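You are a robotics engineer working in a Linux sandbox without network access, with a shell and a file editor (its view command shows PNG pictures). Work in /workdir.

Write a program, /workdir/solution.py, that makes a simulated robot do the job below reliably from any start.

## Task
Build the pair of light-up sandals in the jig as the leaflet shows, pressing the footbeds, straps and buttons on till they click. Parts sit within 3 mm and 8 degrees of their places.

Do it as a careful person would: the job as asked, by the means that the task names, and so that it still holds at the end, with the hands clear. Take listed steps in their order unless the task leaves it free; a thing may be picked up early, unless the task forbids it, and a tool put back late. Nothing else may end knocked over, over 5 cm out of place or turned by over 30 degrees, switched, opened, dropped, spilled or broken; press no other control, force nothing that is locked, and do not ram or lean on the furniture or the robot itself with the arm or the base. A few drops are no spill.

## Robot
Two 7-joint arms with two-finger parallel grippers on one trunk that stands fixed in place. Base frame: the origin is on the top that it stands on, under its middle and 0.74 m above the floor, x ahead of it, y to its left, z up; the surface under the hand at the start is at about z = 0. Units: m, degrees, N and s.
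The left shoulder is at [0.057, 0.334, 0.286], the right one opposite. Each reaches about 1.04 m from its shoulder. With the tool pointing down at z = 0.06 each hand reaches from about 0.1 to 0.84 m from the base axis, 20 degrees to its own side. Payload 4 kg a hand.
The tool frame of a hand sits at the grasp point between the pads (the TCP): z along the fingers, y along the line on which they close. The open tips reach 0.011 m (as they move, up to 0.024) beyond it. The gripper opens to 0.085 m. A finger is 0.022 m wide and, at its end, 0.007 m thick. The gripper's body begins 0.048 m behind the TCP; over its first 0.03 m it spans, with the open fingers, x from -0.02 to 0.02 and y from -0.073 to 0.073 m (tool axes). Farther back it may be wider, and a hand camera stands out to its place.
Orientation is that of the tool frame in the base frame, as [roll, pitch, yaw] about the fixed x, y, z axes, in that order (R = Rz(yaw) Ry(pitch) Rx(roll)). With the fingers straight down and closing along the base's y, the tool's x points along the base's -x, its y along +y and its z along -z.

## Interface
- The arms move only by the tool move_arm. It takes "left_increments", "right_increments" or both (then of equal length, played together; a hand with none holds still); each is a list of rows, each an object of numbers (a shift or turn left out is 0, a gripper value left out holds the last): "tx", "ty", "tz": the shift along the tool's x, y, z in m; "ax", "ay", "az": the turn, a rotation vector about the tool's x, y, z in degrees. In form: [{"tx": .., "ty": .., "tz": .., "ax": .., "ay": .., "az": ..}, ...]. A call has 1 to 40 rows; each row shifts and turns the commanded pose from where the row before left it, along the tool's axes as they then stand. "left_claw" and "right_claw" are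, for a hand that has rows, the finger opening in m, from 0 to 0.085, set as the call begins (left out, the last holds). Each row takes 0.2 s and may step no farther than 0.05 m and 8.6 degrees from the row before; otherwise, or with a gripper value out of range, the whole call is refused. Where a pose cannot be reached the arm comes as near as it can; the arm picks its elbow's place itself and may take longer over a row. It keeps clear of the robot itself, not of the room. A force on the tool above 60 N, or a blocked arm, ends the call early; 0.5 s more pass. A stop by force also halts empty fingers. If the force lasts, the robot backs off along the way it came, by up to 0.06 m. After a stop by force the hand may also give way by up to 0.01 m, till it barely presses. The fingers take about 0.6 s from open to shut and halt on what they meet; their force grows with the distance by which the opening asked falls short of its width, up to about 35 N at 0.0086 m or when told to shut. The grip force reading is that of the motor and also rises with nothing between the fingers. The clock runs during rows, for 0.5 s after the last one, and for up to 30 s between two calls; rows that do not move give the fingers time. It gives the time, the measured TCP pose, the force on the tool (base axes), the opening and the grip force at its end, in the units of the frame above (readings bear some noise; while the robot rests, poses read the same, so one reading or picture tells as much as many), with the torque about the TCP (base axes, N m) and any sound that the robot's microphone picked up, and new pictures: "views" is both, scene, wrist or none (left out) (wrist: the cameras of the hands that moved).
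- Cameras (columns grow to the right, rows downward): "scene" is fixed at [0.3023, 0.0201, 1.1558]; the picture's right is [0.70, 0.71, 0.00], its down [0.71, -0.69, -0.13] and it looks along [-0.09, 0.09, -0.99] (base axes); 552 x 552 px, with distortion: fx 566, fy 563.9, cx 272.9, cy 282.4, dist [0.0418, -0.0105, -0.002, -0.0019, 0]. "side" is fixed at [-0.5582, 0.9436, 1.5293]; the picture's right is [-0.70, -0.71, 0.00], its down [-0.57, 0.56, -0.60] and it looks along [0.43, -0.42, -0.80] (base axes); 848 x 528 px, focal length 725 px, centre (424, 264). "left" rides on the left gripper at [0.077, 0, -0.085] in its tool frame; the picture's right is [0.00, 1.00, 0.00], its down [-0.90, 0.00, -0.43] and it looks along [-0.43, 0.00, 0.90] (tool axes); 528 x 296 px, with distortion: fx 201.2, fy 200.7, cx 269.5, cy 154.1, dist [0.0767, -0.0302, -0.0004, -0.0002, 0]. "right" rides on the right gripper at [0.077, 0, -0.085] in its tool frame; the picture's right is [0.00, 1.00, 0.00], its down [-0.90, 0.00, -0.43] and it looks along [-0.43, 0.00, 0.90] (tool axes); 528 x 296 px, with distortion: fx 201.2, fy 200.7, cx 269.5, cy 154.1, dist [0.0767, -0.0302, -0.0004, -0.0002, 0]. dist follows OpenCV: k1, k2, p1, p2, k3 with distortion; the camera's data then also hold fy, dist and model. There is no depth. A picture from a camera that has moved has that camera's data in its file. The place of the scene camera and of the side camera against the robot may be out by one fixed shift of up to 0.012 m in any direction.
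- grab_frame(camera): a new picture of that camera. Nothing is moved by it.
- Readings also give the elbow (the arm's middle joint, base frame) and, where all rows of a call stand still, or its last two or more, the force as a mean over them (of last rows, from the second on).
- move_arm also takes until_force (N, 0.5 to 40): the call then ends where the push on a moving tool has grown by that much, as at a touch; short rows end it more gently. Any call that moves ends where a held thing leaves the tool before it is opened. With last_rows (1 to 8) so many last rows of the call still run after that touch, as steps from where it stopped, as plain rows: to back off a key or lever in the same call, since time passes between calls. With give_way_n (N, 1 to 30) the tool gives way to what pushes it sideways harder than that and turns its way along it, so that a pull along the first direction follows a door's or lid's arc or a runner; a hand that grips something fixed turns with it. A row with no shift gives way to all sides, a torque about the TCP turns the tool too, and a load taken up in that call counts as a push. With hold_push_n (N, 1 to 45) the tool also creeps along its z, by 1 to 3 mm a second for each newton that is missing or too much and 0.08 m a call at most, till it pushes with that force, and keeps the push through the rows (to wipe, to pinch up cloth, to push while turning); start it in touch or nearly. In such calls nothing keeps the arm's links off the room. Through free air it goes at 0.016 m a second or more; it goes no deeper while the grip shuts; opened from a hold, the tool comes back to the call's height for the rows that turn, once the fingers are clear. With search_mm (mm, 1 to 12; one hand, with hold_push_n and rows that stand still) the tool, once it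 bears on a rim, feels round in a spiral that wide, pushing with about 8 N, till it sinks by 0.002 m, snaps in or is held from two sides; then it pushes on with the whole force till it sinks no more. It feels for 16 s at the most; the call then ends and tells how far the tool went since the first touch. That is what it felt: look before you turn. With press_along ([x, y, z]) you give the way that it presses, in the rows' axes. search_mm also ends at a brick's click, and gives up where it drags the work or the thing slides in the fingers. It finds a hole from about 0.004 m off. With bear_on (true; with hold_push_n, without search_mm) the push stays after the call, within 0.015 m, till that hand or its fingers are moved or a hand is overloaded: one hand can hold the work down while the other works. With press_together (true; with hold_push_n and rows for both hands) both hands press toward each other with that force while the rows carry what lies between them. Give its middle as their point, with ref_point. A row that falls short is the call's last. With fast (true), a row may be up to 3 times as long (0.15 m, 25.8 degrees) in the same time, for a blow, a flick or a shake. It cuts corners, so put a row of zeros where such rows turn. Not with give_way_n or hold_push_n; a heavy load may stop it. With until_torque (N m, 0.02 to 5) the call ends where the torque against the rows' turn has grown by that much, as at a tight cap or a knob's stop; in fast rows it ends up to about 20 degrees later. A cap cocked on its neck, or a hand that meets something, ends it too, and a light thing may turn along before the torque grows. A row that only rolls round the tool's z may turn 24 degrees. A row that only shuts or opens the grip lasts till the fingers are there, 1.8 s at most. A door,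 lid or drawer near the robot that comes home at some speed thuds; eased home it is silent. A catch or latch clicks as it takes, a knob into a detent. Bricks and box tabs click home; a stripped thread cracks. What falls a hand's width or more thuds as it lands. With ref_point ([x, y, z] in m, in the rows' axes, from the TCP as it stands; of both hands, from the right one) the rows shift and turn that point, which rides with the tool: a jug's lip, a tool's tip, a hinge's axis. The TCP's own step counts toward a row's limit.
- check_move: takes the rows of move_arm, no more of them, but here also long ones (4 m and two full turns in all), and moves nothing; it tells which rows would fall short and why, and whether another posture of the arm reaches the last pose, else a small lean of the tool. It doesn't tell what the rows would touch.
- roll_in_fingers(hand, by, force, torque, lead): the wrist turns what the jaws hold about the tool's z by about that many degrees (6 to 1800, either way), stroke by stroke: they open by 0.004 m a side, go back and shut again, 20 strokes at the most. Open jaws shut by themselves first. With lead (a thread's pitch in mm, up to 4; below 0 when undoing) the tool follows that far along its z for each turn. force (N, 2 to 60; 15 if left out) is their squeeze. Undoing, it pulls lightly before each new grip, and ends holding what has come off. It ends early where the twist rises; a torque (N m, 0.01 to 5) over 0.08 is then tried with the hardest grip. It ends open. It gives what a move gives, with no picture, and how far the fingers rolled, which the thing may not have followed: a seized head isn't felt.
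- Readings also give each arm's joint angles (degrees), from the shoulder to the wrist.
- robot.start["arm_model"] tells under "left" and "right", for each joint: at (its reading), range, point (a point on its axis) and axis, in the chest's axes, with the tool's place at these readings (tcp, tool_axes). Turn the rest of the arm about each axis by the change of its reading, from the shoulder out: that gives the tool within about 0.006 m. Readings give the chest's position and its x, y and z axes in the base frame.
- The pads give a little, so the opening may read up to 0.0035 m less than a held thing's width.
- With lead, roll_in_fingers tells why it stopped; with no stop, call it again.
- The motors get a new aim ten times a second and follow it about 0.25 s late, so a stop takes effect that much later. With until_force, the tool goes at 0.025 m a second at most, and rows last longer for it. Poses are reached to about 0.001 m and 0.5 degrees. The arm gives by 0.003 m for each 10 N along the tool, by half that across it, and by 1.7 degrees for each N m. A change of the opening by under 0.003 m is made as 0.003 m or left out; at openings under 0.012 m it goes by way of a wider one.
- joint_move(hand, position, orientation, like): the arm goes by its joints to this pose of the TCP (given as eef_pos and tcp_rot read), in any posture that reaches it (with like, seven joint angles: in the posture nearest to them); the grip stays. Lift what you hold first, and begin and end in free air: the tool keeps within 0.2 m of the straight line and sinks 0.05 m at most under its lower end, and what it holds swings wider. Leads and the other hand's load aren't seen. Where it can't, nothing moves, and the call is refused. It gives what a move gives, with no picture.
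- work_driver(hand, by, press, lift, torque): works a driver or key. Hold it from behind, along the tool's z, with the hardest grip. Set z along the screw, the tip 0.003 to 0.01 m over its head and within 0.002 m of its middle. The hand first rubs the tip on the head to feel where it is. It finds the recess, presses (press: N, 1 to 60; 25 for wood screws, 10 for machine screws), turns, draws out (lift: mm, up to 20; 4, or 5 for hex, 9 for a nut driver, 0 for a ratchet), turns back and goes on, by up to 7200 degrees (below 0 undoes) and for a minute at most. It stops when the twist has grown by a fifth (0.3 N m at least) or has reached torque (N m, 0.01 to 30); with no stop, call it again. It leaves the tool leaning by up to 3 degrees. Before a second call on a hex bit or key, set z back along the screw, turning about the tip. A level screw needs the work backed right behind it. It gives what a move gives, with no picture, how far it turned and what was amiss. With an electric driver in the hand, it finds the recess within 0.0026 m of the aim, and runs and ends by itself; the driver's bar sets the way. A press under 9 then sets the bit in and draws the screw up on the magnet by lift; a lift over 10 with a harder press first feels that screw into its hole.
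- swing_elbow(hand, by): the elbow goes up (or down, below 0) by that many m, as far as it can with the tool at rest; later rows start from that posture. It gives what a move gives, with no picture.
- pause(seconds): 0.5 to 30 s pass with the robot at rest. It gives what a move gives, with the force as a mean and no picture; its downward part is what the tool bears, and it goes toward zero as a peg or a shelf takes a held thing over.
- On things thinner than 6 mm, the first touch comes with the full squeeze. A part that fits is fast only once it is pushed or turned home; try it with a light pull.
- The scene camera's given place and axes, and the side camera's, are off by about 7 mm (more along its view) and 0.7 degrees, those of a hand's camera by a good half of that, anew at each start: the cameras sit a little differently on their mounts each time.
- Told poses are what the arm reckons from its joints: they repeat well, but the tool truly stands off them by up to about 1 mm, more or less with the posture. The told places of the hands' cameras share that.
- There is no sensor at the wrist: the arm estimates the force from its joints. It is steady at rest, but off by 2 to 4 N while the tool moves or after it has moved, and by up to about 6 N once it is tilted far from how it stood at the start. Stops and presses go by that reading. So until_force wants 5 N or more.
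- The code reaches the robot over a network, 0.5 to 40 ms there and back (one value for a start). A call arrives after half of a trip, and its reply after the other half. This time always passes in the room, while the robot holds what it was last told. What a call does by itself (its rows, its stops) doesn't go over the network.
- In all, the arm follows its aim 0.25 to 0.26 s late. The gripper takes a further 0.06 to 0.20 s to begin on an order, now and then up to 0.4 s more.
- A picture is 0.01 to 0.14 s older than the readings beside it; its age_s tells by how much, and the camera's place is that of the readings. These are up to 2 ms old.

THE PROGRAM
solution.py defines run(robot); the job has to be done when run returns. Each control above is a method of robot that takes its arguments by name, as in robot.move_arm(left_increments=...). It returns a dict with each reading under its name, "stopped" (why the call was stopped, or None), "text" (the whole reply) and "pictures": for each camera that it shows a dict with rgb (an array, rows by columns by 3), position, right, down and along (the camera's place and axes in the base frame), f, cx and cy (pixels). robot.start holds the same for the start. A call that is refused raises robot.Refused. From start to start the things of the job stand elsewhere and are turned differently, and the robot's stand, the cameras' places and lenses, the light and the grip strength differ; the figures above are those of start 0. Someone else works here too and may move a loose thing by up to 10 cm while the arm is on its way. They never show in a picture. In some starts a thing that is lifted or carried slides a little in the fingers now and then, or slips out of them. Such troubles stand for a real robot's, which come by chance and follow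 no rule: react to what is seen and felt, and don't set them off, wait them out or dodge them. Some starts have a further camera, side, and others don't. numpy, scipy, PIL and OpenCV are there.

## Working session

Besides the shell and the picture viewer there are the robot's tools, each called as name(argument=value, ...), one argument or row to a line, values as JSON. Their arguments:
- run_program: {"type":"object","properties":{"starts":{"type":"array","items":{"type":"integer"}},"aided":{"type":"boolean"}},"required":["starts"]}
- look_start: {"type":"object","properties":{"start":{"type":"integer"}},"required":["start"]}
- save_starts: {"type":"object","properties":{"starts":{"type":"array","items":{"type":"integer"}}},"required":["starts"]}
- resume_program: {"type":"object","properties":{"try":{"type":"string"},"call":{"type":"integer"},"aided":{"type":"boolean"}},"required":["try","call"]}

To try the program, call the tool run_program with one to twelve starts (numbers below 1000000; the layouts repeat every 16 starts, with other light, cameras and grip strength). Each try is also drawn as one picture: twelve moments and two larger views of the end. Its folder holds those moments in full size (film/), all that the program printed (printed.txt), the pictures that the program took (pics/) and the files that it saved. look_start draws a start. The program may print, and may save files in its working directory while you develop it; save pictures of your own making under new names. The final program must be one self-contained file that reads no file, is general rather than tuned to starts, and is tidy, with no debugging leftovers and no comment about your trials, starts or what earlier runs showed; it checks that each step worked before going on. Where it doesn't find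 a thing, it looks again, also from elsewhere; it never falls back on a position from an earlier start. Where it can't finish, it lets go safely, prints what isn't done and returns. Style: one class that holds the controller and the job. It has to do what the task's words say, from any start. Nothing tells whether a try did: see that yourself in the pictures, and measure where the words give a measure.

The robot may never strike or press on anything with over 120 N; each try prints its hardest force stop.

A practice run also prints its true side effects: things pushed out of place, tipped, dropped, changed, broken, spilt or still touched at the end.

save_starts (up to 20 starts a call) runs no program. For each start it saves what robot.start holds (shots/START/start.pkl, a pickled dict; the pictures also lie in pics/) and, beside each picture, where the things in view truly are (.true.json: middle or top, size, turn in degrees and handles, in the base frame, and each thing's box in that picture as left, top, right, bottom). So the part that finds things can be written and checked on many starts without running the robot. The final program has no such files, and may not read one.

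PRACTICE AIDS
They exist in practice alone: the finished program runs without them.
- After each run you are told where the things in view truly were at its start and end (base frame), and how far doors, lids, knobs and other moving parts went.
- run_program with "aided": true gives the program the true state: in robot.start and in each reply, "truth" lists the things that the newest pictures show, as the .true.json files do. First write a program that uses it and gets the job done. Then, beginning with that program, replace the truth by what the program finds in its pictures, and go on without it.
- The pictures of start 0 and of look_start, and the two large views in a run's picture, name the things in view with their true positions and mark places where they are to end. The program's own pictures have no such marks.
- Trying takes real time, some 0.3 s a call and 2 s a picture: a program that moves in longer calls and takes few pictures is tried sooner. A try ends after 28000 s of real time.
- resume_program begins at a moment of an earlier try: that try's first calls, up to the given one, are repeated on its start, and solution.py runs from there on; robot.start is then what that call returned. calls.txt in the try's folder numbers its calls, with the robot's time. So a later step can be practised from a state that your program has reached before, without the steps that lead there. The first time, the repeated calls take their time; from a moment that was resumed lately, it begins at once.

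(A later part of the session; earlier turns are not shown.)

```bash
cd /workdir && cat src/1_head.py src/2_class.py src/3_motion.py
```

```text
"""Builds the pair of light-up sandals in the jig, in the order of the leaflet.

Poses are 4x4 matrices in metres; the parts' models are written in millimetres. The jig's and the
parts' frames have x to the wearer's right, y toward the toes and z up from their underside.
"""
import itertools
import math

import cv2
import numpy as np
from scipy.interpolate import CubicSpline
from scipy.spatial import ConvexHull, cKDTree
from scipy.spatial.transform import Rotation

SIDES = ("left", "right")
X, Y, Z = np.eye(3)
STEPS = ("{} outsole", "light module", "arch shank", "ball cushion", "{} footbed", "toe strap", "instep strap",
         "heel strap", "round button", "flower button")
OPEN = 0.085
STIFFNESS = 2500.0  # N/m along the tool
PAD_STIFFNESS = 25000.0
TRAVEL_FLOOR = 0.105  # above everything on the bench and in the jig
LIFT = 0.11
MARGIN = 0.003  # between each open finger and the part
LEAST_STROKE = 0.0032  # of the fingers
SQUEEZE = 0.011  # by which the opening asked for falls short of the part
LEANS = (-38, 56)  # how far the hand can lean with its finger tips at the bench
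CAMERA = np.array([[0.0, -0.9028, -0.43, 0.0768], [1.0, 0.0, 0.0, 0.0], [0.0, -0.43, 0.9028, -0.0845], [0, 0, 0, 1]])

# Hue and half its range in degrees, least saturation.
PAINTS = {"red": (2, 9, 0.5), "orange": (17, 14, 0.55), "yellow": (46, 11, 0.5), "green": (124, 22, 0.35),
          "teal": (181, 16, 0.45), "blue": (232, 26, 0.3), "pink": (339, 14, 0.3), "brown": (31, 9, 0.4)}
LABELS = ["none", "dark", "light", "hidden", *PAINTS]
HIDDEN = LABELS.index("hidden")
TINTS = np.float32([0 * Z, Z, 0 * Z, 0 * Z] + [(math.cos(math.radians(hue)), math.sin(math.radians(hue)), 0)
                                               for hue, _, _ in PAINTS.values()])
# The range of hues and the least saturation by which parts are first noticed, and the score that they must reach.
FAMILIES = {"brown": (23, 40, 0.33, 0.55), "warm": (205, 27, 0.18, 0.38), "yellow": (38, 70, 0.35, 0.4),
            "green": (95, 155, 0.2, 0.3), "teal": (165, 200, 0.35, 0.5), "dark": (0, 0, 0, 0.62)}

SOLE = np.array([
    (3.0, -87.7), (15.2, -83.9), (25.2, -75.1), (30.5, -63.1), (31.3, -50.3), (31.0, -38.1), (30.6, -26.1),
    (31.8, -12.6), (32.3, 0.2), (33.9, 12.1), (38.3, 25.8), (38.9, 39.0), (39.0, 51.2), (35.9, 63.3), (28.2, 73.7),
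    (18.0, 81.0), (6.3, 85.6), (-6.0, 87.6), (-18.5, 87.4), (-29.9, 81.8), (-36.7, 70.2), (-39.1, 56.7), (-39.2, 44.2),
    (-39.0, 30.7), (-36.9, 20.0), (-32.9, 7.3), (-32.4, -8.0), (-29.8, -20.1), (-27.7, -30.7), (-30.8, -41.9),
    (-31.4, -54.1), (-29.7, -66.9), (-21.7, -79.1), (-9.8, -86.3), (3.0, -87.7)])
NEST_X = {"left": -53.36, "right": 53.36}
NEST_FLOOR, JIG_TOP, JIG_HALF = 10.6, 15.0, (110.0, 105.0)
SOLE_TOP, BED_FLOOR = 17.9, 14.0
LEAFLET_TILT = 60
# The cardboard boxes at the bench's far edge, in the jig's frame: middle, turn and size.
BOXES = (((-433, 383, 0), 4, (148, 108, 128)), ((422, 371, 0), -6, (208, 138, 208)))


# ---------------------------------------------------------------- geometry

def turn(axis, degrees):
    return Rotation.from_rotvec(np.multiply.outer(np.radians(degrees), axis)).as_matrix()


def frame(place=(0, 0, 0), rot=None, yaw=0.0):
    pose = np.eye(4)
    pose[:3, :3], pose[:3, 3] = turn(Z, yaw) if rot is None else rot, place
    return pose


def nudge(delta):
    return frame(delta[:3], Rotation.from_rotvec(delta[3:]).as_matrix())


def twist(pose):
    return np.r_[pose[:3, 3], Rotation.from_matrix(pose[:3, :3]).as_rotvec()]


def inv(pose):
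    return np.linalg.inv(pose)


def raised(pose, by):
    return frame(by * Z) @ pose


def backed(tool, height):
    """The tool's pose at this height on its way in or out: along its own axis near the work, upright beyond that."""
    back = min(height / -tool[2, 2], 0.06)
    return raised(tool @ frame(-back * Z), height + back * tool[2, 2])


def carry(pose, points):
    return points @ pose[:3, :3].T + pose[:3, 3]


def twins(kind, pose):
    """All the poses in which a part of this kind lies as it does in the given one."""
    return [pose @ frame(yaw=yaw) for yaw in range(0, 360, kind["period"])]


def heading(pose):
    return math.degrees(math.atan2(pose[1, 0], pose[0, 0]))


def down(yaw, lean=0.0):
    """Tool pointing down with its camera looking along yaw; leaning forward lifts the camera."""
    return turn(Z, yaw) @ np.diag([-1.0, 1.0, -1.0]) @ turn(Y, lean)


def wrap(degrees, period=360.0):
    return (degrees + period / 2) % period - period / 2


def length(v):
    return np.sqrt(np.einsum("...i,...i", v, v))


def unit(v):
    return v / np.maximum(length(v), 1e-12)[..., None]


def segment_distance(points, a, b):
    t = np.clip(((points - a) * np.subtract(b, a)).sum(-1) / (np.subtract(b, a) ** 2).sum(-1), 0, 1)
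    return length(points - a - t[..., None] * np.subtract(b, a))


def box_distance(points, size):
    """Distance from a box around the origin; it is negative within."""
    beyond = abs(points) - np.divide(size, 2)
    return length(beyond.clip(0)) + beyond.max(-1).clip(max=0)


def best_of(results):
    return max(results, key=lambda result: result[0])


def middle_of(image):
    moments = cv2.moments(image)
    return np.array([moments["m10"], moments["m01"]]) / moments["m00"]


def tip_reach(opening):
    """How far the finger tips stand beyond the TCP at this opening."""
    return np.sqrt(0.0575 ** 2 - (opening / 2 - 0.0055) ** 2) - 0.0333


def tip_height(tool, width):
    """Height of the lowest point of the round finger tips as they straddle something of this width."""
    corners = itertools.product((-0.0063, 0.0063), np.multiply((-1, 1), width / 2 + MARGIN + 0.008), [tip_reach(width)])
    return carry(tool, np.array(list(corners)) - 0.0047 * Z)[:, 2].min() - 0.0047


def middle(kind, pose):
    return carry(pose, kind["middle"])


def is_small(kind):
    return np.ptp(kind["model"]["dots"]) < 0.045


def on_bench(pose):
    return pose[2, 2] > 0.9999 and abs(pose[2, 3]) < 0.001


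def landing(kind, grip, width, share=1.0):
    """The best way to put down a part in this grip, within a share of the leans: its cost, pose and fall.

    A small part rights itself from a fair tilt, though a fall may topple it. A tall one topples at a slight tilt, and
    an arch that is stood on one foot rolls right over."""
    wanted = math.degrees(math.atan2(grip[0, 2], -grip[2, 2]))
    roll = math.degrees(math.asin(grip[1, 2].clip(-0.57, 0.57)))
    options, spares = [], (0, 14, 28) if is_small(kind) else (0,)
    for spare in spares:
        lean = np.clip(wanted - np.clip(wanted, -spare, spare), *np.multiply(LEANS, share))
        rest = frame(rot=down(0) @ turn(X, -roll) @ turn(Y, lean)) @ grip
        rest = frame([*-middle(kind, rest)[:2], -carry(rest, kind["corners"])[:, 2].min()]) @ rest
        tilt, fall = abs(wanted - lean), max(-tip_height(rest @ inv(grip), width), 0)
        risk = 4 * (kind["middle"][2] > 0.02 and tilt > 7) + 7 * ("rolls" in kind and abs(rest[2, 0]) > 0.57)
        options.append((tilt / 12 - min(tilt, spares[-1]) / 18 + fall / 0.003 + risk, rest, fall))
    return min(options, key=lambda option: option[0])


def rolled(kind, pose, degrees=180):
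    """The part's pose after a turn about its long axis; by default it is overturned."""
    return pose @ frame(kind["middle"], turn(Y, degrees)) @ frame(-kind["middle"])


def depth_in(kind, points):
    """How deep these points, given in the part's frame, lie within its convex hull."""
    return -(points @ kind["facets"][:, :3].T + kind["facets"][:, 3]).max(1)


def toppled(kind, pose):
    """The nearest pose to this one in which the part would rest on level ground."""
    normals, centre = kind["facets"][:, :3], middle(kind, pose)
    feet = kind["middle"] - normals * (kind["facets"] @ [*kind["middle"], 1])[:, None]
    normals = normals[depth_in(kind, feet) > -1e-5] @ pose[:3, :3].T
    rot = Rotation.align_vectors([-Z], [normals[normals[:, 2].argmin()]])[0].as_matrix()
    return frame(centre, rot) @ frame(-centre) @ pose


# ---------------------------------------------------------------- models

def circle(radius, count=24):
    angle = np.arange(count) * 2 * np.pi / count
    return np.c_[np.cos(angle), np.sin(angle)] * np.reshape(radius, (-1, 1))


def oblong(width, depth, corner=0.0):
    """Counter-clockwise outline of a rectangle with round corners."""
    angle = np.radians(np.add.outer([0, 90, 180, 270], [0, 30, 60, 90] if corner else [45]).ravel())
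    signs = np.repeat([[1, 1], [-1, 1], [-1, -1], [1, -1]], len(angle) // 4, axis=0)
    return signs * (np.array([width, depth]) / 2 - corner) + corner * np.c_[np.cos(angle), np.sin(angle)]


def grown(outline, by):
    sides = unit(np.roll(outline, -1, 0) - outline)
    along = unit(sides + np.roll(sides, 1, 0))
    return outline + by * np.c_[along[:, 1], -along[:, 0]] / (along * sides).sum(1, keepdims=True)


def level(outline, z):
    return np.c_[outline, np.full(len(outline), z)]


def skin(rings, labels):
    """Faces between successive counter-clockwise rings; labels is broadcast over (ring, corner)."""
    rings = np.array(rings)
    turned = np.roll(rings, -1, axis=1)
    quads = np.stack([rings[:-1], turned[:-1], turned[1:], rings[1:]], 2)
    codes = np.vectorize(LABELS.index)(np.broadcast_to(labels, quads.shape[:2]))
    return quads.reshape(-1, 4, 3), codes.ravel()


def prism(outline, low, high, label, bevel=0.0, spine=None):
    """Upright prism; its ends are fanned out from the spine, by default from the middle."""
    spine = np.tile(outline.mean(0), (len(outline), 1)) if spine is None else spine
    rings = [level(spine, low), level(outline, low), level(outline, high - bevel)]
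    rings += [level(grown(outline, -bevel), high)] if bevel else []
    return skin(rings + [level(spine, high)], label)


def shape(solids, rims=()):
    """A model: solids with labelled faces, and rims that have the darker side on their left."""
    quads, labels = (np.concatenate(column) for column in zip(*solids))
    keys = [tuple(corner) for corner in np.round(quads.reshape(-1, 3) * 1000).astype(int)]
    ends = [keys[i - i % 4 + (i + 1) % 4] for i in range(len(keys))]
    owner = {pair: i // 4 for i, pair in enumerate(zip(keys, ends))}
    adjoining = np.array([owner.get(pair, i // 4) for i, pair in enumerate(zip(ends, keys))]).reshape(-1, 4)
    lines = np.concatenate([np.stack([rim, np.roll(rim, -1, 0)], 1) for rim in rims] + [np.zeros((0, 2, 3))])
    edges = np.concatenate([np.stack([quads, np.roll(quads, -1, 1)], 2).reshape(-1, 2, 3), lines])
    dots = (edges[:, :1] + np.linspace(0, 1, 12)[:, None] * np.diff(edges, axis=1)).reshape(-1, 3)
    dots = dots[np.unique(np.round(dots / 2.5), axis=0, return_index=True)[1]]
    return dict(quads=quads / 1000, labels=labels, adjoining=adjoining, rims=lines / 1000, dots=dots / 1000)


def squashed(model, grip, share):
    """The model as it looks in this grip when the fingers have squeezed it to a share of its width."""
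    squeeze = inv(grip) @ np.diag([1, share, 1, 1]) @ grip
    return dict(model, **{key: carry(squeeze, model[key]) for key in ("quads", "rims", "dots")})


def sole_outline(side, by=0.0):
    points = CubicSpline(np.arange(len(SOLE)), SOLE, bc_type="periodic")(np.arange(0, len(SOLE) - 1, 0.5))
    points = grown(points, by)
    return points if side == "right" else points[::-1] * [-1, 1]


def sole_spine(outline):
    return np.c_[np.zeros(len(outline)), outline[:, 1].clip(-55, 50)]


def jig_shape():
    solids = []
    for side, x in NEST_X.items():
        rim = sole_outline(side, 0.64)
        rings = [level(grown(rim, 8), JIG_TOP), level(rim, JIG_TOP), level(rim, NEST_FLOOR),
                 level(sole_spine(rim), NEST_FLOOR)]
        solids.append(skin(np.array(rings) + [x, 0, 0], [["dark"], ["dark"], ["light"]]))
    plate = np.stack(np.meshgrid(np.linspace(-1, 1, 60), np.linspace(-1, 1, 60)), -1).reshape(-1, 2)
    plate = level(plate[abs(plate).max(1) > 0.9] * JIG_HALF, JIG_TOP)
    lugs = [level(oblong(16, 24, 6) + [x, -85], 10) for x in (-118, 118)]
    return dict(shape(solids), dots=np.vstack([plate, *lugs]) / 1000,
                plate=shape([prism(oblong(*np.multiply(JIG_HALF, 2), 6), 0, JIG_TOP, "dark")]))


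def pockets():
    """Outlines of the light's, the shank's and the cushion's pocket."""
    return [oblong(21.4, 28.4, 3) + [0, -56.6], oblong(13.3, 39.4, 3) + [0, -11.1], circle(17.77, 32) + [0, 41.5]]


def outsole_shape(side, filled=0):
    """The outsole's rims, without those of the pockets that are filled."""
    slots = [oblong(13.6, 4.6) + [0, -83.2]]
    for x, y, span in ((34.14, 39.4, 17.6), (27.1, -3.0, 17.6), (26.7, -53.6, 13.6)):
        slots += [oblong(4.6, span) + [sign * x, y] for sign in (-1, 1)]
    rims = [level(pocket, BED_FLOOR) for pocket in pockets()[filled:]] + [level(slot, SOLE_TOP) for slot in slots]
    outline = sole_outline(side)
    return shape([prism(outline, 0, BED_FLOOR - 0.5, "hidden", spine=sole_spine(outline))],
                 rims + [level(outline[::-1], SOLE_TOP)])


def outsole_colours(side):
    """What shows of the outsole's brown layer: its underside and the floors of its pockets."""
    outline = sole_outline(side)
    return shape([skin([level(sole_spine(outline), 0), level(outline, 0)], "brown"),
                  *(prism(grown(pocket, -2), 9, 10, "brown") for pocket in pockets())])


def footbed_shape(side):
    outline = sole_outline(side, -9.45)
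    return shape([prism(outline, 0, 9.65, "teal", 0.8, sole_spine(outline))])


def bow(half_span, foot, knee, crown, power):
    """Points and outward normals of an arch on two straight legs, from its right foot to its left."""
    angle = np.linspace(0, np.pi, 19)
    x, rise = np.sign(np.cos(angle)) * abs(np.cos(angle)) ** power, abs(np.sin(angle)) ** power
    points = np.vstack([[half_span, foot], np.c_[half_span * x, knee + (crown - knee) * rise], [-half_span, foot]])
    along = unit(np.gradient(points, axis=0))
    along[:2], along[-2:] = (0, 1), (0, -1)
    return points, np.c_[along[:, 1], -along[:, 0]]


def band(path, outward, wide, widths, bead, body, trim):
    """A strap along a path, with a piping of radius `bead` on both edges."""
    angle = np.radians([-40, 0, 45, 90, 135, 180, 220])
    rings = []
    for point, out, width in zip(path, outward, widths):
        half = np.c_[bead * np.cos(angle), width / 2 - bead + bead * np.sin(angle)]
        half[[0, -1], 0] = 1.62, -1.62
        section = np.vstack([half, -half])
        rings.append(point + section[:, :1] * out + section[:, 1:] * wide)
    return skin([np.tile(path[0], (14, 1)), *rings, np.tile(path[-1], (14, 1))], ([trim] * 6 + [body]) * 2)


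def arch_shape(half_span, crown, boss, stud, body, trim):
    points, outward = bow(half_span, 10.2, 17.2, crown, 0.85)
    widths = 19.2 + 4.7 * (points[:, 1] - 10.2) / (crown - 10.2)
    return shape([band(np.insert(points, 1, 0, 1), np.insert(outward, 1, 0, 1), Y, widths, 1.9, body, trim),
                  prism(circle(7.5, 16), crown, boss, body), prism(circle(3.05, 16), boss, stud, "light", 1.0),
< truncated lines 339-503 >
...- arm["shoulder"]
        for _ in range(3):
            out, far = unit(span), np.clip(length(span), 0.15, upper + fore - 0.004)[:, None]
            ahead = (upper ** 2 - fore ** 2 + far ** 2) / (2 * far)
            above = unit(Z - out[:, 2:] * out)
            side = np.cos(swivel)[:, None] * above + np.sin(swivel)[:, None] * np.cross(out, above)
            first = (ahead * out + np.sqrt(upper ** 2 - ahead ** 2) * side) / upper
            second = (far * out - upper * first) / fore
            hinge = unit(np.cross(first, second))
            frames = [np.stack([np.cross(hinge, link), hinge, link], 2) for link in (first, second)]
            hand_turn = frames[1].transpose(0, 2, 1) @ tools[:, :3, :3] @ arm["upright"].T
            q = arm["sign"] * np.stack([*zyz(frames[0], branch), np.arccos(np.clip((first * second).sum(1), -1, 1)),
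                                        *zyz(hand_turn, 1)], 1)
            miss = (tools - self.chain(arm, q)[2])[:, :3, 3]
            span = span + miss
        return q, length(miss) < 0.003

    @staticmethod
    def nimbleness(q):
        """Roughly how many radians these postures are from one in which the arm loses a direction of motion."""
        shoulder, wrist = np.sin(q[..., 1]), np.sin(q[..., 5])
        return np.minimum.reduce([np.hypot(shoulder, 0.4 * np.cos(q[..., 2])), np.hypot(shoulder, wrist),
                                  np.hypot(wrist, 0.4 * np.cos(q[..., 4])), 0.7 * abs(q[..., 3])])

    # ------------------------------------------------------------ clearance

    def balls(self, hand, q, opening):
        """The arm as balls: 6 on the upper arm, 5 on the forearm, then the hand with its camera and load."""
        joints, _, tools = self.chain(self.arms[hand], q)
        share = np.linspace(0, 1, 6)[:, None]
        upper = joints[:, 1:2] * (1 - share) + joints[:, 3:4] * share
        fore = joints[:, 3:4] * (1 - share[1:]) + joints[:, 5:6] * share[1:]
        body = [(0, side * y, z, r) for side in (-1, 1) for y, z, r in ((0.012, -0.045, 0.017), (0.002, -0.011, 0.011))]
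        body += [(0, 0, -0.25, 0.042), (0, 0, -0.2, 0.044), (0, 0, -0.15, 0.044), (0, 0, -0.1, 0.04),
                 (0.082, 0, -0.096, 0.022), (0.055, 0, -0.115, 0.02), (-0.04, 0, -0.125, 0.028)]
        for side in (-1, 1):
            body += [(0.05, side * 0.022, -0.165, 0.028), (0, side * 0.05, -0.062, 0.024)]
        if self.held and self.held["hand"] == hand:
            dots = self.held["kind"]["model"]["dots"]
            body += [(*dot, 0.002) for dot in carry(self.held["grip"], dots[::len(dots) // 16 + 1])]
        body, opening = np.array(body), np.reshape(opening, (-1, 1, 1))
        centres = np.tile(body[:, :3], (len(q), 1, 1))
        centres[:, :4] += np.sign(body[:4, :3]) * Y * opening / 2 + Z * tip_reach(opening)
        centres = centres @ tools[:, :3, :3].transpose(0, 2, 1) + tools[:, None, :3, 3]
        radii = np.r_[0.06, 0.05, 0.047, 0.047, 0.05, 0.062, 0.046, 0.044, 0.04, 0.04, 0.052, body[:, 3]]
        return np.concatenate([upper, fore, centres], 1), radii

    def room_gap(self, points, columns=SIDES, margin=0.008):
        """Distance from the walls, the leaflet, the boxes beside it, the camera pole and the arms' columns."""
        across, ahead, z = np.moveaxis(carry(inv(self.jig), points), -1, 0)
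        along, behind, _ = np.moveaxis(carry(inv(self.leaflet), points), -1, 0)
        before = carry(frame(rot=turn(X, -LEAFLET_TILT)), np.stack([along, behind, z], -1))[..., 2]
        leaflet = np.maximum.reduce([before - margin, abs(along) - 0.222, z - 0.275])
        boxes = [box_distance((1000 * np.stack([across, ahead, z], -1) - place) @ turn(Z, yaw), size) / 1000
                 for place, yaw, size in BOXES]
        gaps = [0.615 - across, 0.48 - ahead, leaflet, *boxes,
                segment_distance(points, -0.05 * Z, 0.04 * Z) - 0.05,
                segment_distance(points, (-0.06, 0, 0.09), (0.05, 0, 0.09)) - 0.033,
                segment_distance(points, (0.016, 0, 0.1), (-0.2, 0, 0.9)) - 0.022]
        shoulders = [self.arms[hand]["shoulder"] for hand in columns]
        return np.minimum.reduce(gaps + [segment_distance(points, top * [1, 1, 0], top) - 0.048 for top in shoulders])

    def clearance(self, hand, q, opening, floor):
        """Least distance of each posture from the room, a level floor, itself and the other arm at rest.

        The finger tips, which feel their way at the bench, may come close to the foot of the leaflet."""
        centres, radii = self.balls(hand, q, opening)
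        other, margin = self.other(hand), np.clip(0.3 * centres[:, 9:, 2] - 0.01, -0.005, 0.008)
        gaps = np.c_[self.room_gap(centres[:, :9], [other]), self.room_gap(centres[:, 9:], SIDES, margin)]
        others, other_radii = self.resting[other]
        gaps = np.minimum.reduce([gaps, centres[..., 2] - floor,
                                  (length(centres[:, :, None] - others[0]) - other_radii).min(2) - 0.005])
        own = length(centres[:, 10:, None] - centres[:, None, :3]) - radii[:3]
        gaps[:, 10:] = np.minimum(gaps[:, 10:], own.min(2))
        return (gaps - radii)[:, 1:].min(1)

    def rank(self, hand, paths, opening, floor=-0.05):
        """For each path of tool poses: its cost, infinite if the arm can't follow it, and the posture to begin in."""
        paths, opening = np.array(paths), np.broadcast_to(opening, len(paths))
        swivels = np.radians([0, -12, 12, -26, 26, -42, 42, -60, 60])
        index, swivel, branch = (v.ravel() for v in np.meshgrid(np.arange(len(paths)), swivels, [1, -1]))
        cost, first, limits = 1.5 * swivel ** 2, None, self.arms[hand]["range"]
        costs, starts = np.full(len(paths), np.inf), np.zeros((len(paths), 7))
        for step in range(paths.shape[1]):
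            q, keep = self.postures(hand, paths[index, step], swivel, branch)
            first = q if first is None else first
            slack = np.degrees(np.minimum(q - limits[:, 0], limits[:, 1] - q))
            keep &= (slack.min(1) > 2) & (slack[:, ::2].min(1) > 8) & (abs(q - first).max(1) < 1.2)
            keep &= self.nimbleness(q) > 0.14
            gap = np.zeros(len(q))
            if keep.any():
                gap[keep] = self.clearance(hand, q[keep], opening[index[keep]], floor)
            keep &= gap > 0.006
            if not keep.any():
                return costs, starts
            cost = cost + 0.5 * (6 * np.exp(-gap.clip(0) / 0.01) + np.exp(-slack.min(1).clip(0) / 5)
                                 + 3 * np.exp(-self.nimbleness(q) / 0.12))
            index, swivel, branch, first, cost = (v[keep] for v in (index, swivel, branch, first, cost))
        cost = cost + 0.05 * abs(first - self.joints(hand)).sum(1)
        order = np.argsort(-cost)
        costs[index[order]], starts[index[order]] = cost[order], first[order]
        return costs, starts

    def route(self, hand, goal, direct):
        """Postures that lead to the goal by straight joint moves through free air, or None.

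        Where there is a choice, a load is kept over the open bench."""
        arm, start, opening = self.arms[hand], self.joints(hand), self.opening(hand)
        ends = self.clearance(hand, np.array([start, goal]), opening, TRAVEL_FLOOR - 0.02)

        def free(a, b):
            q = np.linspace(a, b, int(abs(b - a).max() / 0.05) + 3)
            places, need = self.chain(arm, q)[2][:, :3, 3], np.full(len(q), 0.02)
            if (segment_distance(places, places[0], places[-1] + 1e-6).max() > 0.16
                    or places[:, 2].min() < places[[0, -1], 2].min() - 0.035
                    or self.nimbleness(q).min() < min(0.22, self.nimbleness(q[[0, -1]]).min() - 0.01)):
                return False
            for end, gap in zip((start, goal), ends):
                need = np.minimum(need, gap - 0.004 + 0.02 * abs(q - end)[:, :6].max(1))
            return (self.clearance(hand, q, opening, TRAVEL_FLOOR - 0.02) >= need).all()

        if direct and free(start, goal):
            return [goal]
        spread = np.array([0.5, 0.35, 0.4, 0.35, 0.3, 0.3, 0.6])
        heads, tails = [], []
        for attempt in range(800):
            via = start + self.random.uniform() * (goal - start)
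            via = np.clip(via + self.random.normal(0, spread) * min(0.15 + attempt / 100, 1.5),
                          arm["range"][:, 0] + 0.1, arm["range"][:, 1] - 0.1)
            tool = inv(self.jig) @ self.chain(arm, via[None])[2][0]
            astray = self.held and attempt < 500 and (abs(tool[0, 3]) > 0.52 or not -0.26 < tool[1, 3] < 0.22)
            if (astray or self.nimbleness(via) < 0.25 or abs(via[1]) < 0.1 or tool[2, 2] > -0.5
                    or self.clearance(hand, via[None], opening, TRAVEL_FLOOR)[0] < 0.02):
                continue
            head, tail = free(start, via), free(via, goal)
            if head and tail:
                return [via, goal]
            if attempt > 40 and (head or tail):
                for far in (tails if head else heads)[-6:]:
                    if free(via, far):
                        return [via, far, goal] if head else [far, via, goal]
                (heads if head else tails).append(via)
        return None

    # ------------------------------------------------------------ moving

    @staticmethod
    def other(hand):
        return SIDES[1 - SIDES.index(hand)]

    def tool(self, hand):
        rot = Rotation.from_euler("xyz", self.reading[hand + "_tcp_rot"], degrees=True).as_matrix()
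        return frame(self.reading[hand + "_eef_pos"], rot)

    def joints(self, hand):
        return np.radians(self.reading[hand + "_joint angles"])

    def opening(self, hand):
        return min(max(self.reading[hand + "_gripper_width"], 0.0), OPEN)

    def note(self, *words):
        print(f"[{self.reading['time']:.0f} s]", *words)

    def arrive(self, hand, pose):
        """Take in the end of a move to this pose; gives the reason if it was stopped, raises if the load is gone."""
        self.aim[hand] = self.tool(hand) if self.reading["stopped"] else pose
        self.clicked |= any(sound in str(self.reading.get("heard")) for sound in ("snap", "click"))
        if self.held and not self.clicked:
            self.feel_load()
            if "left the tool" in str(self.reading["stopped"]):
                raise RuntimeError("it has slid in the fingers")
        return self.reading["stopped"]

    def travel(self, hand, tool, posture):
        """Go through free air to a tool pose in the given posture; tells whether the arm got there."""
        if self.active not in (None, hand):
            self.park(self.active)
        self.active = hand
        for attempt in range(2):
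            way = self.route(hand, posture, direct=attempt == 0)
            if way is None:
                break
            try:
                for q, pose in zip(way, [*self.chain(self.arms[hand], np.array(way))[2][:-1], tool]):
                    self.reading = self.robot.joint_move(
                        hand=hand, position=pose[:3, 3].tolist(), like=np.degrees(q).tolist(),
                        orientation=Rotation.from_matrix(pose[:3, :3]).as_euler("xyz", degrees=True).tolist())
                    if self.arrive(hand, pose):
                        raise RuntimeError("the arm was stopped on its way: " + self.reading["stopped"])
                return True
            except self.robot.Refused:
                continue
        return False

    def reach(self, hands, paths, extra=0.0, floor=-0.05, openings=None):
        """Travel to the start of the cheapest path that one of the hands can follow; gives hand and path or None."""
        options = []
        for hand, more in zip(hands, np.broadcast_to(extra, (len(hands), len(paths)))):
            costs, starts = self.rank(hand, paths, self.opening(hand) if openings is None else openings, floor)
            costs = costs + more + 0.4 * (hand != self.active)
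            options += [(costs[i], hand, i, starts[i]) for i in np.flatnonzero(np.isfinite(costs))]
        for _, hand, index, posture in sorted(options, key=lambda option: option[0])[:12]:
            if openings is not None and self.clearance(hand, posture[None], self.opening(hand), floor)[0] < 0.01:
                self.move(hand, claw=min(openings[index], self.opening(hand)), rest=3)
            if self.travel(hand, paths[index][0], posture):
                return hand, index
        return None

    def park(self, hand):
        """Hold the hand high in front of its own column, out of the other arm's way."""
        base = self.arms[hand]["shoulder"] * [1, 1, 0]
        spots = [[frame(base + turn(Z, bearing) @ [ahead, 0, height], down(bearing + 180, lean))]
                 for ahead, height, lean in ((0.385, 0.66, 50), (0.27, 0.45, 0)) for bearing in (0, -20, 20)]
        self.reach([hand], spots, extra=2 * np.arange(len(spots)))
        self.resting[hand] = self.balls(hand, self.joints(hand)[None], OPEN)
        self.active = None

    def play(self, hand, poses, claw=None, **how):
        """Take the commanded pose through these poses, one row each; gives the reason if the call was stopped."""
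        rows = []
        for last, pose in zip([self.aim[hand], *poses], poses):
            step = twist(inv(last) @ pose)
            rows.append(dict(zip(("tx", "ty", "tz", "ax", "ay", "az"), [*step[:3], *np.degrees(step[3:])])))
        how[hand + "_increments"] = [{key: float(value) for key, value in row.items()} for row in rows]
        if claw is not None:
            how[hand + "_claw"] = float(np.clip(claw, 0, OPEN))
        self.reading = self.robot.move_arm(**how)
        return self.arrive(hand, poses[-1])

    def move(self, hand, goal=None, step=0.02, rest=0, **how):
        """Take the commanded pose to the goal along a straight line, then stand still for `rest` rows."""
        start = self.aim[hand]
        way = np.zeros(6) if goal is None else twist(inv(start) @ goal)
        count = min(math.ceil(max(length(way[:3]) / step, length(way[3:]) / 0.1, 1)), 40 - rest)
        poses = [start @ nudge(way * (k + 1) / count) for k in range(count)]
        return self.play(hand, poses + poses[-1:] * rest, **how)

    def lag(self, hand):
        """How far the tool is held up above its commanded pose."""
        return (self.tool(hand) - self.aim[hand])[2, 3]

    def sink(self, hand, goal):
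        """Go down to the goal in small steps, steering by the readings; tells whether nothing held the tool up."""
        height = (self.aim[hand] - goal)[2, 3]
        count = max(round(height / 0.0016), 1)
        for _ in range(count):
            miss = twist(inv(self.tool(hand)) @ goal) * [1, 1, 0, 0, 0, 1]
            self.move(hand, raised(self.aim[hand] @ nudge(0.6 * miss.clip(-0.005, 0.005)), -height / count))
            if self.lag(hand) > 0.0019:
                return False
        return True
```

```bash
cd /workdir && cat src/7_place.py src/9_end.py
```

```text
    # ------------------------------------------------------------ fitting a part

    def see_seat(self, view, side, kind, seat):
        """The seat as this picture shows it, or None; judged by what the part goes onto, or by its neighbour."""
        shift, sandal = seat @ inv(self.seat(side, kind)), self.sandals[side]
        side = side if sandal else self.other(side)
        support = self.sandals[side].get(kind.get("stud", side + " outsole"))
        model, before = (support["kind"]["model"], support["pose"]) if support else (self.jig_model, self.jig)
        if sandal and "stud" not in kind:
            model = outsole_shape(side, min(len(sandal) - 1, 3))
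        others = [(part["kind"]["model"], shift @ part["pose"]) for part in self.built() if part is not support]
        pose, quality = self.fit(view, model, shift @ before, (1.5, 1.5, 0.1, 0.03, 0.03, 1), others=others)
        return pose @ inv(before) @ inv(shift) @ seat if quality > 0.3 else None

    def home(self, hand, kind, seat):
        """The pose of the tool at which the held part would sit in this seat."""
        return min((twin @ inv(self.held["grip"]) for twin in twins(kind, seat)),
                   key=lambda tool: length(twist(inv(self.aim[hand]) @ tool)[3:]))

    def align(self, side, hand, kind):
        """Hold the part just above its seat, looking at both from afar and from near; gives the seat as it was seen.

        From afar the part may hide its seat, and near its pocket an inlay's edges can't be told from the pocket's."""
        view, seat = self.look(hand), self.seat(side, kind)
        self.see_load(view, 0.0018)
        seen = self.see_seat(view, side, kind, seat)
        seat = seat if seen is None else seen
        home = self.home(hand, kind, seat)
        self.move(hand, raised(home, kind["entry"] + 0.03))
        if self.move(hand, raised(home, kind["entry"] + 0.008), step=0.005, rest=3, until_force=7):
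            raise RuntimeError("something is in the way")
        view = self.look(hand)
        if kind["force"]:
            self.see_load(view, 0.0018)
        seat = self.see_seat(view, side, kind, seat)
        if seat is None:
            raise RuntimeError("its seat isn't where it should be")
        return seat

    def enter(self, hand, kind, home):
        """Lower the part over its seat, at one spot after the other, till it goes past the rim; tells whether it did."""
        for x, y in [(0, 0), *circle(0.0009, 6)[[0, 3, 1, 4, 2, 5]], *circle(0.0018, 12)]:
            spot = home @ frame([x, y, 0])
            self.move(hand, raised(spot, kind["entry"] + 0.0034))
            if self.sink(hand, raised(spot, kind["inside"])):
                return True
            self.move(hand, raised(self.aim[hand], 0.004))
        return False

    def push(self, hand, force):
        """Push straight down till a click is heard or both the lag and the reading tell this force; then ease off."""
        idle = self.reading[hand + "_contact_force"][2] - self.lag(hand) * STIFFNESS
        for _ in range(round(force / STIFFNESS / 0.001) + 2):
            if self.clicked or min(self.lag(hand) * STIFFNESS, self.reading[hand + "_contact_force"][2] - idle) > force:
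                break
            self.move(hand, raised(self.aim[hand], -0.002))
        self.move(hand, raised(self.aim[hand], max(self.lag(hand) - 0.0005, 0)), step=0.004)

    def press_from_above(self, hand, kind, seat, force):
        """Press on the part with the finger tips; gives how far it then stands above its seat."""
        y, top, opening = kind["top"]
        tool = frame(carry(seat, np.array([0, y, top + tip_reach(opening)])), self.aim[hand][:3, :3])
        self.move(hand, raised(tool, 0.035), claw=opening, rest=3)
        self.move(hand, raised(tool, -0.001), step=0.004, until_force=7)
        self.push(hand, force)
        height = (self.tool(hand) - tool)[2, 3]
        self.rise(hand)
        return height

    def confirm(self, side, hand, kind, seat):
        """Count the part as fitted if it clicks or lies flush and, if it is an outsole, is seen in its nest."""
        if not kind["clicks"]:
            fitted = self.press_from_above(hand, kind, seat, 7) < 0.001
        else:
            if not self.clicked:
                self.press_from_above(hand, kind, seat, 38)
            fitted, self.clicked = self.clicked, False
        if fitted and not self.sandals[side]:
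            fitted = self.is_seen(self.look(hand), dict(kind=kind, pose=seat), [])
        if fitted:
            self.sandals[side][kind["name"]] = dict(kind=kind, pose=self.seat(side, kind))
        return fitted

    def place(self, side):
        """Bring the held part into its seat and push it home."""
        hand, kind = self.held["hand"], self.held["kind"]
        if not self.reach([hand], *self.ways_in(side, kind, self.held["grip"])):
            raise RuntimeError("the hand can't get to its seat")
        seat, self.clicked = self.align(side, hand, kind), False
        if not self.enter(hand, kind, self.home(hand, kind, seat)):
            self.held["trusted"], self.doubted = False, Z
            raise RuntimeError("it doesn't go into its seat")
        if kind["force"]:
            self.held = None
            self.push(hand, kind["force"])
        else:
            self.straddle = self.held["width"] + LEAST_STROKE
        self.let_go(hand)
        if not self.confirm(side, hand, kind, seat):
            self.lose(seat[:3, 3], fallen=True)
            raise RuntimeError("it doesn't sit in its seat")

    def check_seats(self, kind):
        """If a part that clicks was lost over an empty seat and rests there, take it into stock."""
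        for side, name in self.todo():
            seat = raised(self.seat(side, kind), 0.002)
            if self.fallen and name == kind["name"] and length((seat[:3, 3] - self.last_place)[:2]) < 0.05:
                view = self.vantage(SIDES, middle(kind, seat), 0.15 + 0.5 * np.ptp(kind["corners"]), 0, 15)
                if view is None:
                    continue
                pose, quality = self.fit(view, kind["model"], seat, (1, 1, 1, 0.5, 0.5, 3),
                                         others=self.bodies(self.built()))
                if quality > 0.5:
                    self.loose.append(dict(kind=kind, pose=pose, worth=2.0))
                    self.fallen = False

    def settle(self, part):
        """If the part has fallen into an empty seat, press it home; tells whether it sits there now."""
        kind, pose = part["kind"], part["pose"]
        reach, swing, upright = (0.003, 6, 0.97) if kind["force"] else (0.008, 25, 0.8)
        for side, name in self.todo():
            seat = self.seat(side, kind)
            miss = middle(kind, pose) - middle(kind, seat)
            turned = abs(wrap(heading(pose) - heading(seat), kind["period"])) * (kind["period"] > 30)
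            if (name == kind["name"] and length(miss[:2]) < reach and abs(miss[2]) < kind["entry"] + 0.004
                    and turned < swing and pose[2, 2] > upright):
                grip = inv(frame((kind["top"][1] + tip_reach(0)) * Z, down(90)))
                reached, self.clicked = self.reach(SIDES, *self.ways_in(side, kind, grip)), False
                if reached and self.confirm(side, reached[0], kind, seat):
                    self.forget(part)
                    return True
        return False

    # ------------------------------------------------------------ the job

    def install(self, side, kind):
        """Bring a part of this kind to its seat, beginning again from wherever it lies after a mishap."""
        self.last_place, self.shunned = carry(self.jig, X * (-0.4 if side == "left" else 0.4)), []
        hideouts = [self.other(side), side] if "stud" in kind else []
        for attempt in range(36):
            self.daring = np.clip(attempt / 2 - 2, 0, 4)
            if self.todo()[0] != (side, kind["name"]):
                break
            try:
                self.get_clear()
                if self.held:
                    self.set_aside(side if self.held["kind"] is kind else None)
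                hindrance, self.hindrance = self.hindrance, None
                if hindrance:
                    self.pick(None, hindrance)
                    continue
                if kind["clicks"]:
                    self.check_seats(kind)
                part = self.find(kind)
                if part is None and hideouts:
                    self.tip_out(hideouts.pop())
                elif part is None:
                    break
                elif not self.settle(part) and self.pick(side, part):
                    self.place(side)
                if kind["name"] in self.sandals[side]:
                    return
            except self.troubles as trouble:
                self.note(f"{kind['name']} for the {side} sandal: {trouble}")
        raise RuntimeError(f"the {kind['name']} for the {side} sandal couldn't be fitted")

    def todo(self):
        return [(side, step.format(side)) for step in STEPS for side in SIDES
                if step.format(side) not in self.sandals[side]]

    def prepare(self):
        """Find the jig and the leaflet, learn how both hands' cameras sit, and find the parts."""
        views = [self.as_view(name, picture) for name, picture in self.robot.start["pictures"].items()]
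        self.find_jig(views)
        views = self.find_leaflet([view for view in views if view["name"] in SIDES])
        self.park("right")
        close_ups = self.calibrate("left") + self.calibrate("right")
        self.find_leaflet([dict(view, camera=view["tool"] @ self.mount[view["name"]]) for view in views])
        for view in close_ups:
            self.take_stock(view)
        self.survey()

    def finish(self):
        """Put down what is still in the hand, if need be right where it is, and take the hands clear."""
        for attempt in range(4):
            try:
                self.get_clear()
                if self.held and attempt < 2:
                    self.set_aside(None)
                elif self.held:
                    self.move(self.active, raised(self.aim[self.active], -0.3), step=0.008, until_force=6)
                    self.let_go(self.active)
                return self.active and self.park(self.active)
            except self.troubles as trouble:
                self.note(trouble)

    def build(self):
        try:
            self.prepare()
            while self.todo():
                side, name = self.todo()[0]
                self.install(side, self.kinds[name])
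        except self.troubles as trouble:
            self.note(trouble)
        self.finish()
        left = [f"{name} of the {side} sandal" for side, name in self.todo()]
        self.note("not done: " + ", ".join(left) if left else "both sandals are built")


def run(robot):
    Cobbler(robot).build()
```

```bash
cd /workdir && sed -n 335,440p src/1_head.py && cat src/2_class.py && sed -n 1,40p src/3_motion.py
```

```text
    points, outward = bow(half_span, 10.2, 17.2, crown, 0.85)
    widths = 19.2 + 4.7 * (points[:, 1] - 10.2) / (crown - 10.2)
    return shape([band(np.insert(points, 1, 0, 1), np.insert(outward, 1, 0, 1), Y, widths, 1.9, body, trim),
                  prism(circle(7.5, 16), crown, boss, body), prism(circle(3.05, 16), boss, stud, "light", 1.0),
                  *(prism(oblong(3.2, 15.9) + [x, 0], 0, 10.2, body) for x in (-half_span, half_span))])


def heel_shape():
    points, outward = bow(26.72, -18.8, -10.1, 17.0, 1.0)
    legs = [oblong(3.2, 12.1) + [x, 12.75] for x in (-26.72, 26.72)] + [oblong(12.1, 3.2) + [0, -17]]
    return shape([band(level(-points, 37.6), level(outward, 0), Z, np.full(len(points), 20.2), 1.1, "orange", "blue"),
                  *(prism(leg, 0, 29.5, "orange") for leg in legs)])


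def light_shape():
    marks = [circle(6.5), oblong(9, 3.4) + [0, 10.1], oblong(9, 3.4) - [0, 10.1]]
    return shape([prism(oblong(20, 27, 3.1), 0, 8.55, "green", 0.7), prism(circle(6.5), 8.55, 8.7, "light")],
                 [level(mark[::-1], 8.7) for mark in marks])


def flower_shape():
    angle = np.radians(wrap(np.arange(48) * 7.5, 60))
    petals = circle(6.35 * np.cos(angle) + np.sqrt(4.66 ** 2 - (6.35 * np.sin(angle)) ** 2), 48)
    return shape([prism(petals, 5.3, 9.5, "yellow"), prism(circle(7.5), 0, 5.3, "yellow"),
                  prism(circle(3.5), 9.5, 10, "light")])


def leaflet_print():
    """How dark the leaflet's print is, against its mean, in squares of 5 mm from its lower left corner."""
    sheet = np.zeros((60, 84), np.float32)
    for row, column in itertools.product(range(3), range(4)):
        ink = 1.6 if (row, column) in ((2, 0), (0, 2), (0, 3)) else 1
        cv2.ellipse(sheet, (11 + 21 * column, round(7.6 + 17.6 * row)), (8, 5), 0, 0, 360, ink, -1)
    sheet[2:15, 67:81], sheet[54:58, 2:62] = 1.6, 0.6
    return sheet - sheet.mean()


def finger_shape(opening):
    """The two pads in the tool's frame, with the links behind them."""
    half, tip = 500 * opening + 0.35, 1000 * tip_reach(opening) - 0.9
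    solids = []
    for sign in (-1, 1):
        inner, outer = sorted([sign * half, sign * (half + 7.7)])
        quads, labels = prism(oblong(21.9, 37, 4.7) + [0, tip - 18.5], inner, outer, "dark")
        solids += [(quads[..., [0, 2, 1]] * [1, -1, 1], labels),
                   prism(oblong(28, 40) + [0, sign * (half + 20)], -70, tip - 33, "hidden"),
                   prism(oblong(18, 14) + [0, sign * (half + 12)], -40, tip - 14, "hidden")]
    return shape(solids)


def part_kinds():
    """What the program knows of each kind of part, by name.

    seat: its (y, z) on the outsole. entry, inside: how far above its seat it first meets the sandal, and is surely
    past the rim. period: the turn after which it looks the same. grip: where the finger tips are while they fit it.
    handles: the middles of the faces by which it can be fetched. force: how hard it is pushed home in the grip; inlays
    get no push. top: (y, z) and opening of the finger tips to press on it or, for an inlay, on it and its rim."""
    def kind(model, family, seat, heights, period, grips, force, top, **more):
        grips = [(np.array(grip[:3]) / 1000, grip[3] / 1000, grip[4]) for grip in grips]
        paints = [LABELS[label] for label in set(model["labels"]) if LABELS[label] in PAINTS]
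        hull = ConvexHull(model["quads"].reshape(-1, 3))
        return dict(model=model, colours=model, family=family, paints=paints, period=period, facets=hull.equations,
                    corners=hull.points[hull.vertices], middle=(hull.min_bound + hull.max_bound) / 2,
                    seat=np.array([0, *seat]) / 1000, entry=heights[0] / 1000, inside=heights[1] / 1000, grip=grips[0],
                    handles=grips[1:], force=force, clicks=force > 10, top=np.array(top) / 1000) | more

    def slab(outline, height, paint, bevel):
        return shape([prism(outline, 0, height, paint, bevel)])

    def arch(half_span, crown, boss, stud, body, trim, y):
        grips = [(0, 0, crown - 10.8, 23.8, 0), (0, 0, crown - 2.8, 23.8, 0), (0, 0, 18, 2 * half_span + 3.2, 90),
                 *((x, 0, 9, 3.6, 90) for x in (-half_span, half_span))]
        model = arch_shape(half_span, crown, boss, stud, body, trim)
        return kind(model, "warm", (y, 7.9), (10, 5.5), 180, grips, 26, (0, stud, 0), rolls=True)

    heel_wall = [(*(turn(Z, angle) @ [0, -26, 37] + 10 * Y), 5.5, angle) for angle in range(-60, 61, 30)]
    kinds = {
        "light module": kind(light_shape(), "green", (-56.6, 5), (9, 6), 180,
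                             [(0, 4, 4, 20, 90), *((0, y, 4.3, 20, 90) for y in (0, -9, 9)),
                              *((x, 0, 4.3, 27, 0) for x in (0, -6, 6))], 0, (0, 9, 15)),
        "arch shank": kind(slab(oblong(12, 38, 2.7), 8.6, "dark", 1.4), "dark", (-11.1, 5), (9, 6), 180,
                           [(0, 0, 3.3, 12, 90), (0, 0, 4.3, 38, 0), *((0, y, 4.3, 12, 90) for y in (0, -12, 12))],
                           0, (0, 9, 0), reversible=True),
        "ball cushion": kind(slab(circle(17, 32), 8.6, "pink", 1.3), "warm", (41.5, 5), (9, 6), 30,
                             [(0, 0, 4, 34, 90), (0, 0, 4.3, 34, 90)], 0, (0, 9, 26), reversible=True),
        "toe strap": arch(34.15, 41.9, 44.3, 48.6, "orange", "blue", 39.4),
        "instep strap": arch(27.15, 52.8, 55.4, 59.5, "blue", "orange", -3),
        "heel strap": kind(heel_shape(), "warm", (-66.3, 7.9), (10, 3), 360,
                           [(0, 10, 28, 56.7, 90), (0, 11, 33, 56.7, 90), *heel_wall], 26, (4, 47.7, 45)),
        "round button": kind(slab(circle(7.8), 10.4, "red", 0.6), "warm", (-3, 63.3), (4.1, 1.1), 30,
                             [(0, 0, 3, 15.6, 90), (0, 0, 5.2, 15.6, 90)], 26, (0, 10.4, 0), stud="instep strap"),
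        "flower button": kind(flower_shape(), "yellow", (39.4, 52.2), (4.3, 1.3), 60,
                              [(0, 0, 3, 20.3, 0), (0, 0, 7.4, 20.3, 0), (0, 0, 7.4, 22, 90)],
                              26, (0, 10, 0), stud="toe strap")}
    for side in SIDES:
        kinds[side + " outsole"] = kind(
            outsole_shape(side), "brown", (0, 0), (JIG_TOP - NEST_FLOOR, 1.4), 360,
            [(0, -3, 8, 65.5, 90), (0, -3, 11, 65.5, 90), *((x, -11, 16, 25.5, 90) for x in (-19.5, 19.5))],
            4, (-3, SOLE_TOP, 52), paints=["brown"], colours=outsole_colours(side))
        kinds[side + " footbed"] = kind(
            footbed_shape(side), "teal", (0, BED_FLOOR), (SOLE_TOP - BED_FLOOR, 0.9), 360,
            [(0, -5, 4.8, 47, 90), (0, -5, 4.8, 47, 90), (0, 40, 4.8, 59, 90), (0, -50, 4.8, 44, 90)],
            26, (-5, 9.65, 0))
    return {name: dict(kind, name=name) for name, kind in kinds.items()}


class Cobbler:
    def __init__(self, robot):
        self.robot = robot
        self.troubles = (RuntimeError, ArithmeticError, ValueError, robot.Refused)
        self.reading = robot.start
        self.random = np.random.default_rng(0)
        self.held = None
        self.straddle = OPEN
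        self.clicked = False
        self.active = None
        self.arms = {hand: self.read_arm(hand) for hand in SIDES}
        self.aim = {hand: self.tool(hand) for hand in SIDES}
        self.resting = {hand: self.balls(hand, self.joints(hand)[None], OPEN) for hand in SIDES}
        self.mount = {hand: inv(self.aim[hand]) @ self.told_camera(robot.start["pictures"][hand]) for hand in SIDES}
        self.kinds = part_kinds()
        self.jig_model = jig_shape()
        self.jig = None
        self.leaflet = None
        self.loose = []
        self.sandals = {side: {} for side in SIDES}
        self.cells = np.array([(x, y, 0) for x in np.arange(-0.6, 0.61, 0.03) for y in np.arange(-0.33, 0.46, 0.03)])
        self.unseen = np.where((abs(self.cells[:, 0]) < 0.58) & (abs(self.cells[:, 1]) < 0.26), 1.0, 0.1)
        self.interest = np.ones(len(self.cells))
        self.last_place = None
        self.fallen = False
        self.doubted = 0 * Z  # the way up in which a part has turned out not to lie
        self.shunned = []
        self.hindrance = None
        self.daring = 0.0  # how much the choice of a hold is left to chance

    # ------------------------------------------------------------ kinematics

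    def read_arm(self, hand):
        model = self.robot.start["arm_model"][hand]
        chest = np.array(self.robot.start["chest position"])
        arm = dict(at=np.radians(model["at"]), range=np.radians(model["range"]), point=model["point"] + chest,
                   axis=unit(np.array(model["axis"])), tool=frame(model["tcp"] + chest, self.tool(hand)[:3, :3]))
        arm["range"][:3] = (-2.75, 2.75), (-0.6, arm["range"][1, 1]), (-1.4, 1.4)  # keeps the shoulder in one posture
        joints, axes, tool = (v[0] for v in self.chain(arm, np.zeros((1, 7))))
        return dict(arm, upright=tool[:3, :3], sign=np.sign([axes[i, 2 - i % 2] for i in range(7)]),
                    shoulder=np.array([*joints[0, :2], joints[1, 2]]),
                    links=np.diff([*joints[[1, 3, 5], 2], tool[2, 3]]))

    @staticmethod
    def chain(arm, q):
        """Places and axes of the joints, and the tool's pose, for many postures."""
        moved, points, axes = np.tile(np.eye(4), (len(q), 1, 1)), [], []
        for i, (point, axis) in enumerate(zip(arm["point"], arm["axis"])):
            points.append(moved[:, :3, :3] @ point + moved[:, :3, 3])
            axes.append(moved[:, :3, :3] @ axis)
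            moved[:, :3, :3] = moved[:, :3, :3] @ turn(axis, np.degrees(q[:, i] - arm["at"][i]))
            moved[:, :3, 3] = points[-1] - moved[:, :3, :3] @ point
        return np.stack(points, 1), np.stack(axes, 1), moved @ arm["tool"]

    def postures(self, hand, tools, swivel, branch):
        """Joint angles for many tool poses, each with its elbow swivel and shoulder branch, and which exist."""
        def zyz(m, sign):
            return (np.arctan2(sign * m[:, 1, 2], sign * m[:, 0, 2]), sign * np.arccos(np.clip(m[:, 2, 2], -1, 1)),
                    np.arctan2(sign * m[:, 2, 1], -sign * m[:, 2, 0]))

        arm = self.arms[hand]
        upper, fore, wrist = arm["links"]
        span = tools[:, :3, 3] - wrist * tools[:, :3, 2] - arm["shoulder"]
        for _ in range(3):
            out, far = unit(span), np.clip(length(span), 0.15, upper + fore - 0.004)[:, None]
            ahead = (upper ** 2 - fore ** 2 + far ** 2) / (2 * far)
            above = unit(Z - out[:, 2:] * out)
            side = np.cos(swivel)[:, None] * above + np.sin(swivel)[:, None] * np.cross(out, above)
            first = (ahead * out + np.sqrt(upper ** 2 - ahead ** 2) * side) / upper
            second = (far * out - upper * first) / fore
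```

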